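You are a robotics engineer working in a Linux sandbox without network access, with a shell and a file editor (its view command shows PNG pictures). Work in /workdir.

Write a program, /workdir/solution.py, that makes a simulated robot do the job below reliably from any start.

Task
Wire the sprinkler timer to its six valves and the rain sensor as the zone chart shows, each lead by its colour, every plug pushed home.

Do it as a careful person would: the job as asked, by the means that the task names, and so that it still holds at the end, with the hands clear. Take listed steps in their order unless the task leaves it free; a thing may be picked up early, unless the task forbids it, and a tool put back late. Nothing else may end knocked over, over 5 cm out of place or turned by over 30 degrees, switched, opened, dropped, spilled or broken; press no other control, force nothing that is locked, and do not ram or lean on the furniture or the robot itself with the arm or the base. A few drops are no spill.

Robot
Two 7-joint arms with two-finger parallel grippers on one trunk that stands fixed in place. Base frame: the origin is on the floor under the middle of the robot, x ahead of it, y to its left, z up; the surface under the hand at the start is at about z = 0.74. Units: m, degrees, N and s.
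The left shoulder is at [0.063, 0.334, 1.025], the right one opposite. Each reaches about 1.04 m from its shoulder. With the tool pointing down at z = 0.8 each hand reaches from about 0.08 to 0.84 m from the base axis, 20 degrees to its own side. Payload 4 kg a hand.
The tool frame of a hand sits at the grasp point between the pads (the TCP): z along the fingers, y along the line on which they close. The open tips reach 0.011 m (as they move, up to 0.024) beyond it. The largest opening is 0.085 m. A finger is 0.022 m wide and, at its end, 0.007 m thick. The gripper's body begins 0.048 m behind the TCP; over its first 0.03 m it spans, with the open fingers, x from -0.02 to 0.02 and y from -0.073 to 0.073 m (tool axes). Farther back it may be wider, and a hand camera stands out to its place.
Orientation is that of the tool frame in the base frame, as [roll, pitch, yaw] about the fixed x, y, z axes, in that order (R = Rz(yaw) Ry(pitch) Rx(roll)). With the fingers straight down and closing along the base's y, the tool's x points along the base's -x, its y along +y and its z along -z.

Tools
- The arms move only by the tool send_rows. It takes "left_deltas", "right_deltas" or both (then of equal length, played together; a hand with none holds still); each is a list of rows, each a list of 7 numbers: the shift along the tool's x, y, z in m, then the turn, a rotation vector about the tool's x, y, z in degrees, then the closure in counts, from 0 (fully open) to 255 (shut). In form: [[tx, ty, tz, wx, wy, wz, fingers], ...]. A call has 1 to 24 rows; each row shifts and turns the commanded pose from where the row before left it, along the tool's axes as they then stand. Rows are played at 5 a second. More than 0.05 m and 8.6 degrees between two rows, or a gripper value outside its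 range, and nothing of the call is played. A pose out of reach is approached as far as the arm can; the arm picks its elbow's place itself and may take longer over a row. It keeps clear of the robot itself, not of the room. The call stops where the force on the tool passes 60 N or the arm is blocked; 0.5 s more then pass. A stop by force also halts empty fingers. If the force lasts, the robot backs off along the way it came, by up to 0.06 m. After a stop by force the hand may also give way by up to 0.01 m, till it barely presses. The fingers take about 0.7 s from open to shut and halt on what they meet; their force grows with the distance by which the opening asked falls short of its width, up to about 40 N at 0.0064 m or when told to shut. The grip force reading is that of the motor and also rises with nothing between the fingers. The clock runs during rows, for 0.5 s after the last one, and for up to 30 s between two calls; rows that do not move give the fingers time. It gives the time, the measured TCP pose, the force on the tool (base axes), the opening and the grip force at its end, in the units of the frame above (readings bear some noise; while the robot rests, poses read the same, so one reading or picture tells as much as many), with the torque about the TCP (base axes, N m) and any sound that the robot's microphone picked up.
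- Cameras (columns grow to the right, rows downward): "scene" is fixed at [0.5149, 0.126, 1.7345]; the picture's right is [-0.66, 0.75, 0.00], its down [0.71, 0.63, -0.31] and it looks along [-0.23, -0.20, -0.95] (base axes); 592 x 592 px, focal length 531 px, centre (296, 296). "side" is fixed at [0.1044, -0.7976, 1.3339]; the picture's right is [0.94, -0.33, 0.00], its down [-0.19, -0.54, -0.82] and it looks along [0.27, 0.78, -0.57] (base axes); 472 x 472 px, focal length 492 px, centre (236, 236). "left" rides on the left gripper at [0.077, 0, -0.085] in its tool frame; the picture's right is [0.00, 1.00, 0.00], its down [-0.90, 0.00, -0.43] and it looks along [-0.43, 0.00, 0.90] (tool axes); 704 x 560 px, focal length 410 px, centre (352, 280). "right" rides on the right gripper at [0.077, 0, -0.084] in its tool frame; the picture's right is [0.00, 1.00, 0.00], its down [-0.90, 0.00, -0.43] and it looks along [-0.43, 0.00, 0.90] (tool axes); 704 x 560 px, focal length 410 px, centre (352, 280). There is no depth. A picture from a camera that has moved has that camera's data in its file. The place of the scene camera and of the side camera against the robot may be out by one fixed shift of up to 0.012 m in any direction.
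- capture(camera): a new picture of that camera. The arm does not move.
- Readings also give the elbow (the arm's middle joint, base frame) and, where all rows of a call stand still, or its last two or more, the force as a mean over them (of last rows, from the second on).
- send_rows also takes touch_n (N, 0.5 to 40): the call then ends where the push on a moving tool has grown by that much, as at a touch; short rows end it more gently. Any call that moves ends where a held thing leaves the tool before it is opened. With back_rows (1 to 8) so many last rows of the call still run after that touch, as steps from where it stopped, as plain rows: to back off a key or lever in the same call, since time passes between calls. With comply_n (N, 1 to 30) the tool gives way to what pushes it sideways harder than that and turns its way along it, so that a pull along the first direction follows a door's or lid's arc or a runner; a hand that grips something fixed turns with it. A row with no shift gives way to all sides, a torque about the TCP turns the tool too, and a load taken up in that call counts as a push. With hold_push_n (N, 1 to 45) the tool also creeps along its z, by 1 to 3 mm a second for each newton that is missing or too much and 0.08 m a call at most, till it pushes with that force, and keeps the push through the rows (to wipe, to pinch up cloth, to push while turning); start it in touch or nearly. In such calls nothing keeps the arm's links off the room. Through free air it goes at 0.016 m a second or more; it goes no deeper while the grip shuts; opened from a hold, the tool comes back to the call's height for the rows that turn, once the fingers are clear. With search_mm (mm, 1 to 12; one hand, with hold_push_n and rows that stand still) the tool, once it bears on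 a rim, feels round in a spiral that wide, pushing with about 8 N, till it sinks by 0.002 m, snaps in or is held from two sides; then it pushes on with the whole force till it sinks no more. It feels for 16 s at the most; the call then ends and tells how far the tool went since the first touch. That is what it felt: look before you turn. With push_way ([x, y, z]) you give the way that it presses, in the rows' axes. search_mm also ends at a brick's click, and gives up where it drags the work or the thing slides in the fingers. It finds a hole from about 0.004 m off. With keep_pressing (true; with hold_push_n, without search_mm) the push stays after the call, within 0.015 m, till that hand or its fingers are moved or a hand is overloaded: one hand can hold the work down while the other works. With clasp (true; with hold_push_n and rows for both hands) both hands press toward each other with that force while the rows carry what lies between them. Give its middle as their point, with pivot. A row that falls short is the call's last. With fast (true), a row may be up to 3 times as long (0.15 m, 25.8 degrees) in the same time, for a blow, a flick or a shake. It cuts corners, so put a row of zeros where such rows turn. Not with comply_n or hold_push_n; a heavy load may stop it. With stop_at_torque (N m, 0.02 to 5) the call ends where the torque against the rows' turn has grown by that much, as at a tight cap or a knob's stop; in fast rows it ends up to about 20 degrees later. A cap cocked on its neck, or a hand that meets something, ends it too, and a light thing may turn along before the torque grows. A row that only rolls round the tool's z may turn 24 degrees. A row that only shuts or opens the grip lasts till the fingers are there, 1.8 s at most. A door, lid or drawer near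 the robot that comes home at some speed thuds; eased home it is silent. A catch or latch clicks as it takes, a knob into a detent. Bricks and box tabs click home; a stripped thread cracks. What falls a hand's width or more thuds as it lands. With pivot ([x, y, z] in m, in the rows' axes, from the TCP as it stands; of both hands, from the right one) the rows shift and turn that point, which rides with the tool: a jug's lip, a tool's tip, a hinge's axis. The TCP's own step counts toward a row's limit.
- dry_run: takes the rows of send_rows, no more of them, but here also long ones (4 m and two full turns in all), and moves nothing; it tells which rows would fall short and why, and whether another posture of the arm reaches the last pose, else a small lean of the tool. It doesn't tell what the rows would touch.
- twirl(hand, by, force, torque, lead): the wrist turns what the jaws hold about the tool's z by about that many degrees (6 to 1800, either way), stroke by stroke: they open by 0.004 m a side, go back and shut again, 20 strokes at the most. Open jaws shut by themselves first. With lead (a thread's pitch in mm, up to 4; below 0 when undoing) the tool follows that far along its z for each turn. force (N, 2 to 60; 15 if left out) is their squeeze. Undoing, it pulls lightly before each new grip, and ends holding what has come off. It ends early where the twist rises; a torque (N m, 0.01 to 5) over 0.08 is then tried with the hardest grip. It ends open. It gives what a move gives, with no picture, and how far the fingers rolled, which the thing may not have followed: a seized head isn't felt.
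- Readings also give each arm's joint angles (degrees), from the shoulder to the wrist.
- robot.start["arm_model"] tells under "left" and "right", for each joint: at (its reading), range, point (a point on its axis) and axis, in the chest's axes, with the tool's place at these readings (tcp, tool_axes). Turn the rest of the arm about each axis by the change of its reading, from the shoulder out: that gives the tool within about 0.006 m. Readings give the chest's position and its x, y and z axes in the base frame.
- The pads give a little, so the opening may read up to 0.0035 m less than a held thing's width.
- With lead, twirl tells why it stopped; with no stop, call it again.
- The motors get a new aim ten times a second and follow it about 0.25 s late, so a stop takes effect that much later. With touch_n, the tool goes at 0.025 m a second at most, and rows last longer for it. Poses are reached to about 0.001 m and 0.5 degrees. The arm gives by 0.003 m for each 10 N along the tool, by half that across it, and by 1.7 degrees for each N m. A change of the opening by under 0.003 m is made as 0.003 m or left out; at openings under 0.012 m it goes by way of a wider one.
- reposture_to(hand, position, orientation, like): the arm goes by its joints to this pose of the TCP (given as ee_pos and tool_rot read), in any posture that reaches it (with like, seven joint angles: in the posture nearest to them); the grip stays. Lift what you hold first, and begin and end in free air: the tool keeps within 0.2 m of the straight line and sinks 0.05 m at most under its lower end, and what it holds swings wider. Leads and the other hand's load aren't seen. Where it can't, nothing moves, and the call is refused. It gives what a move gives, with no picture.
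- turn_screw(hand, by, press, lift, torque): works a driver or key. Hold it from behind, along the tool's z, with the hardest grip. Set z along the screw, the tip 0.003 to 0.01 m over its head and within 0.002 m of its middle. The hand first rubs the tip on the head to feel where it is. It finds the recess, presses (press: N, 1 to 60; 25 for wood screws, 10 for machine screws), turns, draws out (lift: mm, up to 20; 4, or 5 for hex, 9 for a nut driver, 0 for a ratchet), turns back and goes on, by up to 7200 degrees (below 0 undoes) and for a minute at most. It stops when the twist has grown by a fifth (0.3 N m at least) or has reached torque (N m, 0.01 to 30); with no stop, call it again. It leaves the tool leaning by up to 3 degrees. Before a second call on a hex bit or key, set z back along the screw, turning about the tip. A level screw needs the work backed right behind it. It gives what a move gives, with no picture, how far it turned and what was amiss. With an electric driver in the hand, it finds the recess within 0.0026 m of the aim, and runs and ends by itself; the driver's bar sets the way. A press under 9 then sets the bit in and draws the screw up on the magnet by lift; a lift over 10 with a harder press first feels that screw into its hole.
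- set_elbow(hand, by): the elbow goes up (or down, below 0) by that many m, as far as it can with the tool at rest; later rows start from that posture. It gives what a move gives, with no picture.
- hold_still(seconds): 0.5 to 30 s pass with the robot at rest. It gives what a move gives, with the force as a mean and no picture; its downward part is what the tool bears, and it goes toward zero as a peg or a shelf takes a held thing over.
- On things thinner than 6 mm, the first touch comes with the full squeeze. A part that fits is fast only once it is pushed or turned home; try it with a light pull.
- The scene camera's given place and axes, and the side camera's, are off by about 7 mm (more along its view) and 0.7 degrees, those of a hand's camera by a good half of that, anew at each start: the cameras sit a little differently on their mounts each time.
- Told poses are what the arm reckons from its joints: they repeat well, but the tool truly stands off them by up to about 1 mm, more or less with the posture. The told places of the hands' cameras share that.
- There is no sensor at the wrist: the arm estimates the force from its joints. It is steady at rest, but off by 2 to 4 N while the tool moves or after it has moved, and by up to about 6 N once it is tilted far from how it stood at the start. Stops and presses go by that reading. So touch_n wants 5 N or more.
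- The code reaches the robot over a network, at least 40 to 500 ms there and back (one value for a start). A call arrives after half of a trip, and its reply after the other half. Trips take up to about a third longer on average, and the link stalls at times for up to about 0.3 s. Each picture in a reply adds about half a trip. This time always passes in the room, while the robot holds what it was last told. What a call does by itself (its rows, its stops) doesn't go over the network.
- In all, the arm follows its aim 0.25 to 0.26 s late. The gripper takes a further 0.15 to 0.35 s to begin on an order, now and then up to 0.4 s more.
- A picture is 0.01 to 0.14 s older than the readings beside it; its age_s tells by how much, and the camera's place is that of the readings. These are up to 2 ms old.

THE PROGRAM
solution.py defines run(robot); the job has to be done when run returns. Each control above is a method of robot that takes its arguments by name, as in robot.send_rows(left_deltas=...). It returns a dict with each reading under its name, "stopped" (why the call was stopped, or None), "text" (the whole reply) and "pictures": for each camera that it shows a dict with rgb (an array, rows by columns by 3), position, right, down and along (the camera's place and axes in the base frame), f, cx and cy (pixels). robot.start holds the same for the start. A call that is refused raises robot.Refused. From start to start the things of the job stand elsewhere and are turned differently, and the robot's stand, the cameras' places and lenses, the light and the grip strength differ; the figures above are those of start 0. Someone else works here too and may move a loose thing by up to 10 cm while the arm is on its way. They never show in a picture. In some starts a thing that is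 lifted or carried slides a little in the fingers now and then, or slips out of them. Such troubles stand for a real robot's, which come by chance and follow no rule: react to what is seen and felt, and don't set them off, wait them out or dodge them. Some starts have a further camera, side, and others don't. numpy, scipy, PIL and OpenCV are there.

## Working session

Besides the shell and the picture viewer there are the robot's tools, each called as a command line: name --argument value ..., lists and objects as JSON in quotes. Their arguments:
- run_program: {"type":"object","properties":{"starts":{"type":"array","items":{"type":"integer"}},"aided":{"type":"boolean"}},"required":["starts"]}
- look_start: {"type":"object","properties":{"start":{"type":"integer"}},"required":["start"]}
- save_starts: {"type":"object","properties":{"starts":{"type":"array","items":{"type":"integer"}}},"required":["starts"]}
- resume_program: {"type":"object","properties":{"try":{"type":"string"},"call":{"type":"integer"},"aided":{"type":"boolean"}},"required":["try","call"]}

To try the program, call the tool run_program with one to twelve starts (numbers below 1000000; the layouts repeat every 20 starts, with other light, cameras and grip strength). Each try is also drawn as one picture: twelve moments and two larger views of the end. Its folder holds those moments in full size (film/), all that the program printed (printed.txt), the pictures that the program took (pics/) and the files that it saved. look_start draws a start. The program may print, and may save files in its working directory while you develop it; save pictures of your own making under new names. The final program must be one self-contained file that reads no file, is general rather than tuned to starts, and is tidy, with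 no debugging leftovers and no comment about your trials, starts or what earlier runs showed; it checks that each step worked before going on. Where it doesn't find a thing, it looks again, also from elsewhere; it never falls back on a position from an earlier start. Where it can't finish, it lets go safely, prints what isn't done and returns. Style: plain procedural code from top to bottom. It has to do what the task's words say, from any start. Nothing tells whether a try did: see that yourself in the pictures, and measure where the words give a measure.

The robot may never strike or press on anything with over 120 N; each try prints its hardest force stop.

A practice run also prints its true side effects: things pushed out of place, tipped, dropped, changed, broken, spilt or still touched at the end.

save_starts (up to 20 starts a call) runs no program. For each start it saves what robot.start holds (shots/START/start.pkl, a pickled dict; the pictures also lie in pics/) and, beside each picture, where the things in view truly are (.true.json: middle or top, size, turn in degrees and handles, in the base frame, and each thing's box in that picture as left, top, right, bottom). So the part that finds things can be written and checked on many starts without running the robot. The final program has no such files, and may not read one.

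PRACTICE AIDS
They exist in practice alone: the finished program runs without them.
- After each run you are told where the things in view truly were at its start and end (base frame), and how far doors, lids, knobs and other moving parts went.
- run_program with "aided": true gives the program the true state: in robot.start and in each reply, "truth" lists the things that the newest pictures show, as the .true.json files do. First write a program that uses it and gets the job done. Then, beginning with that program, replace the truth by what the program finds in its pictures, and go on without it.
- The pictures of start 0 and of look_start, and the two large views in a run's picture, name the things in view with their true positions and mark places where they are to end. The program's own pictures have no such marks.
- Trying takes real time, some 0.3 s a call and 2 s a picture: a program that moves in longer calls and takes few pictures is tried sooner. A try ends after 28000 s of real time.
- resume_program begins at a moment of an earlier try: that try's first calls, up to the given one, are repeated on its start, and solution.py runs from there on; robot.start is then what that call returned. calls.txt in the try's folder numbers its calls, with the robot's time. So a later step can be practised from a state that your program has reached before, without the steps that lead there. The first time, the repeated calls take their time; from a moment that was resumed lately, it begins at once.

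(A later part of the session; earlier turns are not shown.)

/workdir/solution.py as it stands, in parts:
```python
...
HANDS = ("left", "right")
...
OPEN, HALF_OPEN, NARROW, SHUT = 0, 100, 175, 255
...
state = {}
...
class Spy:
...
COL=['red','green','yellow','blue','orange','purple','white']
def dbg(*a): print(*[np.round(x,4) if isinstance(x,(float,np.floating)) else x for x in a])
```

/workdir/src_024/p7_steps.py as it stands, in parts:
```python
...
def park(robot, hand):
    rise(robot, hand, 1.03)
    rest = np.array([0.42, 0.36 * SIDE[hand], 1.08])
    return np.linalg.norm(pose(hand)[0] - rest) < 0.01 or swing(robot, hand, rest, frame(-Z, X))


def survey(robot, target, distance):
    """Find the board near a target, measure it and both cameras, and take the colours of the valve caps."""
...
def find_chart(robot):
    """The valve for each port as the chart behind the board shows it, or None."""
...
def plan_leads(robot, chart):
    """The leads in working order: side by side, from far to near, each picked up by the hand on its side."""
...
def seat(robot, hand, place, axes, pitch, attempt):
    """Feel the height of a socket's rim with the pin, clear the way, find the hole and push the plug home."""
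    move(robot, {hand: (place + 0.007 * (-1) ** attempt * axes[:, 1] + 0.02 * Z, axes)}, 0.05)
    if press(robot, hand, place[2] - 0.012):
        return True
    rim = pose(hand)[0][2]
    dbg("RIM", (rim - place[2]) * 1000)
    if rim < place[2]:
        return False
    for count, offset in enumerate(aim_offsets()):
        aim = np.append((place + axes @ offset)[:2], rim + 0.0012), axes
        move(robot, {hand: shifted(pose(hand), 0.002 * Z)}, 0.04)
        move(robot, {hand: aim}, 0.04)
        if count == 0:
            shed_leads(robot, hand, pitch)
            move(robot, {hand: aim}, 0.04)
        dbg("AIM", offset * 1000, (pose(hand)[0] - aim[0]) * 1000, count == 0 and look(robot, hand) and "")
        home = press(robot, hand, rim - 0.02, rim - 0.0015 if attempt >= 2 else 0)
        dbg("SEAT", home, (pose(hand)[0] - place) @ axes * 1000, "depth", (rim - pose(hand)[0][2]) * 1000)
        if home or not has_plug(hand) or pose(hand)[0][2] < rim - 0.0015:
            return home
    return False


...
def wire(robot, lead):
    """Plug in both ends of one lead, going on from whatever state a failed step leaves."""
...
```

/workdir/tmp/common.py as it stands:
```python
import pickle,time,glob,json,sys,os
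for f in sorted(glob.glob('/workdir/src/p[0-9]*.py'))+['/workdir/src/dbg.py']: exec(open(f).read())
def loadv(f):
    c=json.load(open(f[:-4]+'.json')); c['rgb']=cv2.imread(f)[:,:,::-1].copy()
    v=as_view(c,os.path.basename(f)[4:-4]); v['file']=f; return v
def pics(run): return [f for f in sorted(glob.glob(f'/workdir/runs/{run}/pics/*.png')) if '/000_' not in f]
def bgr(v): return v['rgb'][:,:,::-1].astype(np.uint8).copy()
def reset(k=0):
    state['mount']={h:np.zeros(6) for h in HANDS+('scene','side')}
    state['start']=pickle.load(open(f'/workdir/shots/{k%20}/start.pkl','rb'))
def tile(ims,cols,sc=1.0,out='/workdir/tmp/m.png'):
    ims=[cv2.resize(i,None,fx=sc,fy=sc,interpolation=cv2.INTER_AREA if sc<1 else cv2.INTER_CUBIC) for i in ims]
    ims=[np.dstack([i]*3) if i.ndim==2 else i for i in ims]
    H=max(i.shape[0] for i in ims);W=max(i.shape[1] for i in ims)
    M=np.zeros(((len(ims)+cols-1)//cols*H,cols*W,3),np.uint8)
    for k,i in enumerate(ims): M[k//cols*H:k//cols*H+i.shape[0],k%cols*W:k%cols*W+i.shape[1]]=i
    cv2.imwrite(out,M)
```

```bash
cd /workdir; sed -n '/==== LEAD green/,/==== LEAD orange/p' runs/024_start133/printed.txt | grep -v '^ *$' | cut -c1-200 | grep -vE "send l.*\[-?180, -?0, 1[45]\]" | sed -n '/-- catch/,/-- plug_valve/p'
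```

```text
-- catch
  #179 346.4 send r [0.3428, -0.4785, 0.9457] [80, 90, 130] F [-0.8, 0.8, 3.0] w 0.0853 q [-92, 59, -20, 115, -46, 82, -17] 
  #180 352.1 send l [0.448, -0.4193, 1.0321] [180, -55, -40] F [-1.3, 0.6, -1.1] w 0.0127 q [66, 50, -14, 58, 65, 38, -71] 
  #181 capture right
  #182 357.6 send l [0.4472, -0.4186, 1.0543] [180, -55, -40] F [-2.1, 0.3, -0.1] w 0.0127 q [65, 49, -15, 56, 63, 40, -68] 
  #183 363.0 send l [0.4473, -0.4181, 1.0781] [180, -55, -40] F [-1.6, 0.5, -0.1] w 0.0127 q [64, 48, -18, 54, 62, 43, -64] 
  #184 366.0 send l [0.4472, -0.4183, 1.0887] [180, -55, -40] F [-1.6, 1.3, 0.3] w 0.0127 q [64, 48, -19, 52, 61, 45, -63] 
  #185 370.7 send l [0.4471, -0.4186, 1.1871] [180, -55, -40] F [-1.8, -0.4, -0.9] w 0.0127 q [65, 48, -24, 34, 54, 58, -46] 
  #186 capture right
DANGLE 0.987 [ 0.4125 -0.3866  0.888 ] [-5. -0.  4.]
  #187 373.2 send r [0.3703, -0.4361, 0.8736] [-94, 90, -44] F [-1.9, 2.0, 4.4] w 0.0849 q [-87, 70, -20, 117, -50, 72, -7] 
  #188 375.1 send r [0.4094, -0.3898, 0.8737] [-90, 90, -40] F [-4.0, -0.8, 2.2] w 0.0849 q [-83, 73, -24, 122, -57, 64, -2] 
  #189 377.1 send r [0.4093, -0.3901, 0.8737] [126, 90, 176] F [-3.2, -1.7, 2.4] w 0.0127 q [-83, 73, -24, 122, -57, 64, -2] 
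  #190 capture right
-- plug_port
  #191 383.6 send r [0.4095, -0.3912, 1.0126] [-180, 50, -130] F [-0.5, -0.2, 1.0] w 0.0127 q [-72, 14, -24, 122, -50, 64, -52] 
  #192 389.0 send l [0.4278, -0.0337, 1.0645] [-180, -12, 15] F [-1.0, 0.3, 0.5] w 0.0127 q [37, 27, -23, 71, 22, 81, -76] 
  #192 389.0 send r [0.3221, -0.1177, 1.0138] [180, 50, -75] F [-1.4, -1.3, 2.4] w 0.0127 q [-39, 20, -45, 120, -40, 63, -56] 
  #193 capture left
FOLLOW 0.7498 [-0.0107  0.4999  0.     -0.2   ]
  #194 391.9 send r [0.3409, -0.1125, 1.0125] [180, 50, -75] F [-1.3, 0.3, 1.6] w 0.0127 q [-36, 22, -44, 116, -39, 62, -58] 
RIM 8.3048
  #212 capture left
AIM [0. 0. 0.] [ 0.0856  0.308  -0.5   ] 
SEAT False [-0.212   0.3491 -8.4048] depth -0.1
AIM [-3.  0.  0.] [ 0.0834  0.1844 -0.5   ] False
SEAT False [-3.4374 -1.1363 -8.4048] depth -0.1
AIM [3. 0. 0.] [-0.2122 -0.4685  0.5   ] False
SEAT True [3.4794 0.0958 0.9952] depth 9.3
-- second_handover
  #243 441.2 send l [0.4159, 0.0381, 1.1383] [160, 0, 15] F [0.5, -0.2, 0.4] w 0.0267 q [6, 11, -30, 82, -8, 73, -48] 
  #244 442.7 send l [0.3156, -0.0185, 1.1205] [140, 0, 15] F [-0.8, 0.1, 0.6] w 0.0267 q [3, -6, -30, 111, -39, 49, -29] 
  #245 443.9 send l [0.3253, -0.0522, 1.0814] [140, 0, 15] F [0.3, 0.5, 0.4] w 0.0515 q [6, 1, -35, 113, -35, 37, -33] 
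  #246 446.2 send l [0.3359, -0.088, 1.037] [140, 0, 15] F [-1.2, 1.4, 0.9] w 0.0521 q [13, 10, -36, 114, -30, 24, -39] 
  #247 451.7 send l [0.3369, -0.0838, 1.0338] [140, 0, 16] F [-1.4, 10.0, -1.7] w 0.0195 q [14, 10, -36, 115, -29, 24, -40] 
  #248 453.1 send l [0.3359, -0.0882, 1.0365] [140, 0, 15] F [-1.6, 2.5, 1.9] w 0.0515 q [13, 10, -36, 115, -30, 24, -39] 
  #249 455.3 send l [0.326, -0.0518, 1.0817] [140, 0, 15] F [0.2, 0.4, 0.3] w 0.0515 q [6, 1, -35, 113, -36, 37, -32] 
FAILED second_handover
-- second_handover
  #250 457.2 send l [0.4147, 0.0378, 1.1401] [160, 0, 15] F [-0.7, 0.1, 1.5] w 0.0267 q [7, 10, -29, 83, -8, 73, -48] 
  #251 458.8 send l [0.3165, -0.0182, 1.1206] [140, 0, 15] F [-0.5, 0.5, -0.1] w 0.0267 q [4, -6, -29, 111, -39, 49, -29] 
  #252 460.0 send l [0.3246, -0.0519, 1.0815] [140, 0, 15] F [1.1, 0.4, 0.8] w 0.0515 q [7, 1, -34, 113, -36, 37, -33] 
  #253 462.1 send l [0.3356, -0.0888, 1.0369] [140, 0, 15] F [-0.4, 2.1, 3.1] w 0.0515 q [12, 10, -38, 114, -27, 24, -41] 
  #254 464.1 send l [0.3355, -0.0849, 1.0355] [140, 0, 15] F [-1.6, 8.2, 2.2] w 0.0139 q [11, 10, -38, 114, -28, 24, -40] 
  #255 465.5 send r [0.3418, -0.1154, 1.0114] [-180, 50, -75] F [0.3, -5.5, -2.0] w 0.0273 q [-37, 22, -44, 117, -39, 62, -58] 
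  #256 467.6 send r [0.3636, -0.1941, 1.0828] [-180, 50, -74] F [-0.6, -0.2, 1.8] w 0.0264 q [-47, 19, -42, 104, -34, 83, -60] 
  #257 capture left
  #258 469.8 send r [0.3629, -0.3343, 1.0834] [-180, 50, -74] F [-0.6, 1.8, 2.3] w 0.0264 q [-58, 25, -37, 94, -24, 97, -51] 
-- plug_valve
```

```bash
cd /workdir; cat > tmp/caps.py <<'E'
exec(open('/workdir/tmp/common.py').read())
import re
def caps(run):
    """captures in order with lead, step, call number, file (matched from the end)"""
    out=[];lead=step=None
    for l in open(f'/workdir/runs/{run}/printed.txt').read().split('\n'):
        if l.startswith('==== LEAD'): lead=l.split()[2]
        if l.startswith('-- '): step=l.split()[1]
        if re.match(r'  #\d+ capture',l): out.append([lead,step,int(l.split()[0][1:]),l.split()[2]])
    fs=sorted(pics(run),key=lambda f:int(os.path.basename(f).split('_')[0]))
    if len(fs)!=len(out): print('count',run,len(fs),len(out))
    return [o+[f] for o,f in zip(out[::-1],fs[::-1])][::-1]
E
cat > tmp/d9.py <<'E'
exec(open('/workdir/tmp/caps.py').read())
c=caps('024_start133'); a=[x for x in c if x[2] in (186,190,257)]
a+=[x for x in caps('024_start131') if x[2] in (800,818,877)]
print(a)
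tile([cv2.imread(x[4]) for x in a],3,0.85)
E
python tmp/d9.py
```

```text
[['green', 'catch', 186, 'right', '/workdir/runs/024_start133/pics/218_right.png'], ['green', 'catch', 190, 'right', '/workdir/runs/024_start133/pics/223_right.png'], ['green', 'second_handover', 257, 'left', '/workdir/runs/024_start133/pics/294_left.png'], ['yellow', 'plug_valve', 800, 'right', '/workdir/runs/024_start131/pics/861_right.png'], ['yellow', 'plug_valve', 818, 'right', '/workdir/runs/024_start131/pics/880_right.png'], ['yellow', 'plug_valve', 877, 'right', '/workdir/runs/024_start131/pics/940_right.png']]
```

View /workdir/tmp/m.png

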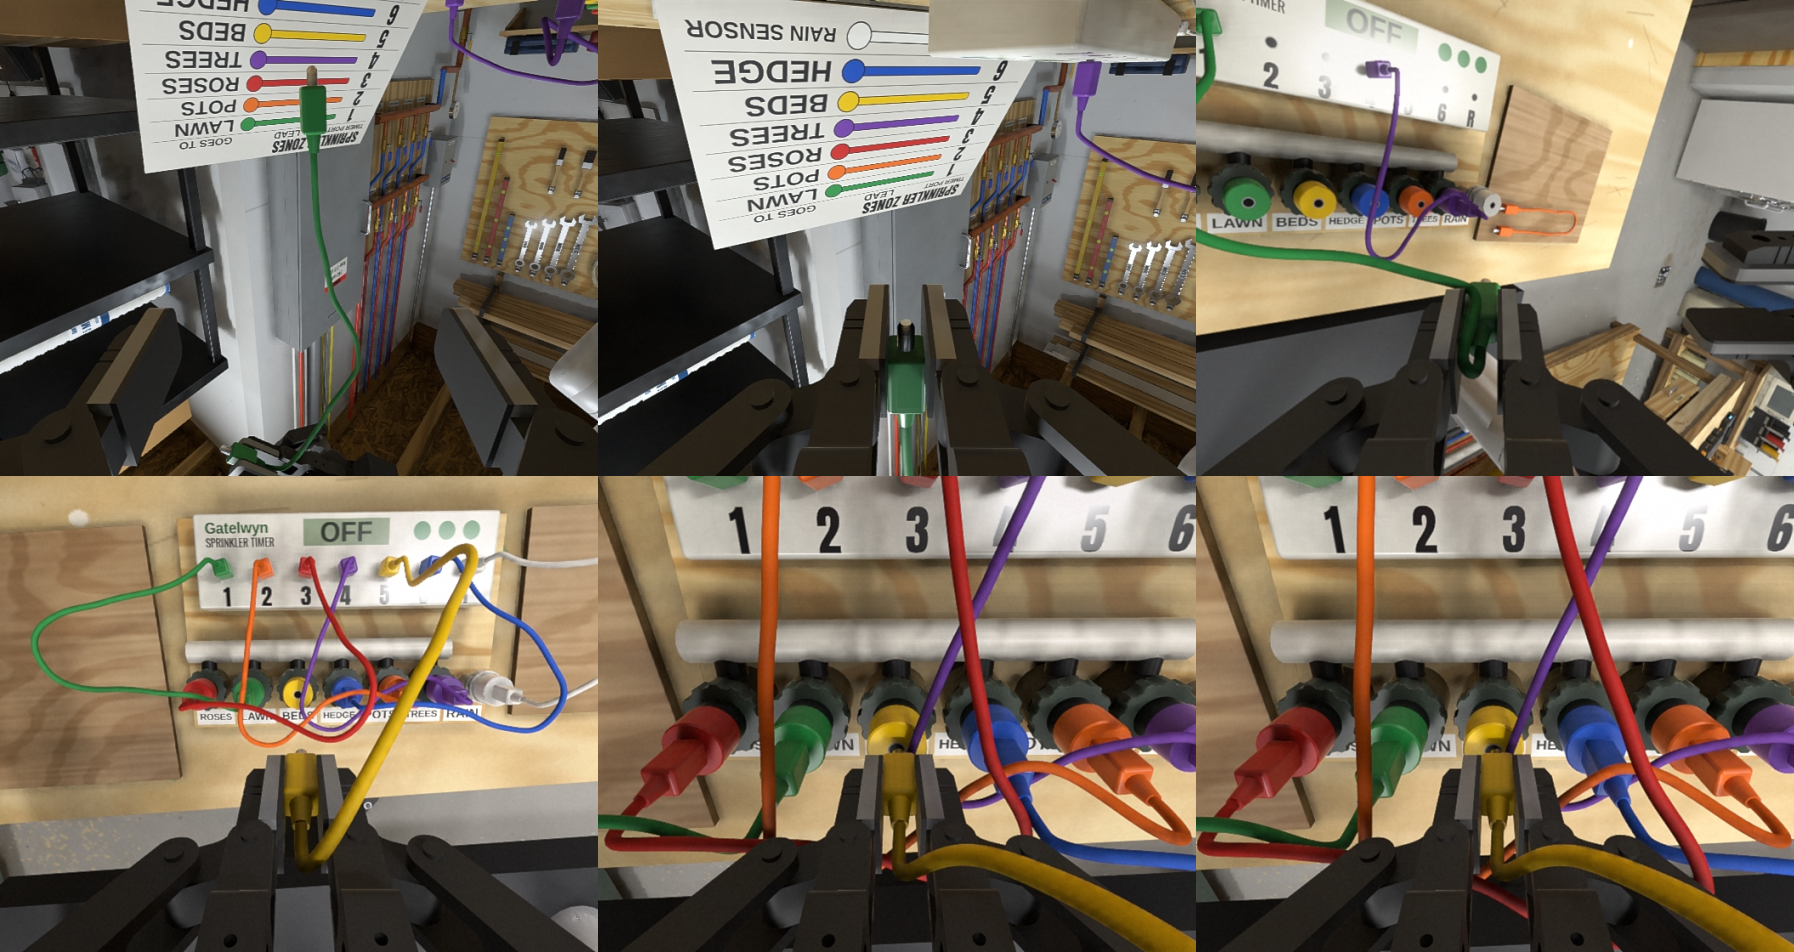

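```bash
cd /workdir; python - <<'E'
def sub(f,a,b):
    s=open(f).read(); assert s.count(a)==1,(f,a,s.count(a)); open(f,'w').write(s.replace(a,b))
sub('src/p7_steps.py','rim - 0.0015 if attempt >= 2 else 0)','rim - (0.0065 if attempt < 2 else 0.0015))')
E
cat > src/t_inj.py <<'E'

import os
SCEN = {'F1': ('first_handover', 1, 'feeder'), 'F2': ('catch', 2, 'taker'), 'F2b': ('catch', 7, 'taker'),
        'F3': ('plug_port', 2, 'feeder'), 'F4': ('plug_port', 2, 'taker'), 'F5': ('second_handover', 1, 'feeder'),
        'F6': ('plug_valve', 1, 'taker'), 'G1': 'catch', 'G2': 'plug_port', 'G3': 'plug_valve', 'G4': 'first_handover', 'G5': 'second_handover'}
INJ = {'name': None, 'step': None, 'n': 0, 'lead': None, 'left': 0}
class Faulty:
    def __init__(self, robot):
        self.robot, self.start, self.Refused = robot, robot.start, robot.Refused
    def __getattr__(self, name):
        return getattr(self.robot, name)
    def send_rows(self, **kw):
        r = self.robot.send_rows(**kw)
        sc = SCEN.get(INJ['name'])
        if isinstance(sc, tuple) and INJ['left'] and INJ['step'] == sc[0]:
            INJ['n'] += 1
            if INJ['n'] == sc[1]:
                h = INJ['lead'][sc[2]]; INJ['left'] = 0
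                print('INJECT drop', INJ['name'], h)
                self.robot.send_rows(**{h + '_deltas': [[0, 0, 0, 0, 0, 0, 60]] * 8})
                r = self.robot.send_rows(**{h + '_deltas': [[0, 0, 0, 0, 0, 0, 255]]})
        return r
def wrap_step(name):
    f = globals()[name]
    def g(robot, lead):
        INJ['step'], INJ['n'] = name, 0
        return f(robot, lead)
    g.__name__ = name
    globals()[name] = g
for _n in ('pick', 'first_handover', 'catch', 'plug_port', 'second_handover', 'plug_valve'): wrap_step(_n)
def wrap_fail(name, bad):
    f = globals()[name]
    def g(*a):
        if SCEN.get(INJ['name']) == INJ['step'] and INJ['left']:
            INJ['left'] -= 1; print('INJECT fail', INJ['name'], name); return bad
        return f(*a)
    globals()[name] = g
wrap_fail('hanging_plug', None); wrap_fail('insert', False); wrap_fail('hand_over', False)
def run(robot):
    k = 0
    while True:
        try: os.mkdir(f'/workdir/tmp/cnt/{k}'); break
        except FileExistsError: k += 1
    names = PLAN[k % len(PLAN)]
    print('SCENARIO', k, names)
    robot = Spy(Faulty(robot))
    state.update(start=robot.start, reading=robot.start, fingers={hand: OPEN for hand in HANDS})
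    chart = survey(robot, np.array([0.43, 0, 0.8]), 0.31) and find_chart(robot)
    leads = state["leads"] = plan_leads(robot, chart)
    for lead, name in zip([leads[i] for i in (0, 1, 3, 4)], names):
        state["colour"] = COL[lead["valve"]]
        dbg("==== LEAD", state["colour"], name)
        INJ.update(name=name, lead=lead, left=1 if name[0] == 'F' else 2)
        wire(robot, lead)
        dbg('RESULT', name, state['colour'], lead['plugged'])
    for hand in HANDS: park(robot, hand)
    dbg((" " * 100 + "\n") * 40)
_A = ['F1', 'F2', 'F2b', 'F3', 'F4', 'G1', 'G2', 'G4']; _B = ['F5', 'F6', 'G3', 'G5']
PLAN = [[_A[k % 8], _A[(k + 3) % 8] if k % 3 else _B[(k // 3) % 4], _A[(k + 6) % 8] if k % 3 != 1 else _B[(k // 3) % 4], _B[k % 4] if k % 3 == 2 else _A[(k + 1) % 8]] for k in range(12)]
E
rm -rf tmp/cnt; mkdir tmp/cnt; ./mk.sh src/t_inj.py; python -c "
exec(open('solution.py').read()); print(PLAN)"
```

```text
[['F1', 'F5', 'G2', 'F2'], ['F2', 'F4', 'F5', 'F2b'], ['F2b', 'G1', 'F1', 'G3'], ['F3', 'F6', 'F2', 'F4'], ['F4', 'G4', 'F6', 'G1'], ['G1', 'F1', 'F3', 'F6'], ['G2', 'G3', 'F4', 'G4'], ['G4', 'F2b', 'G3', 'F1'], ['F1', 'F3', 'G2', 'F5'], ['F2', 'G5', 'G4', 'F2b'], ['F2b', 'G1', 'G5', 'F3'], ['F3', 'G2', 'F2', 'G5']]
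```

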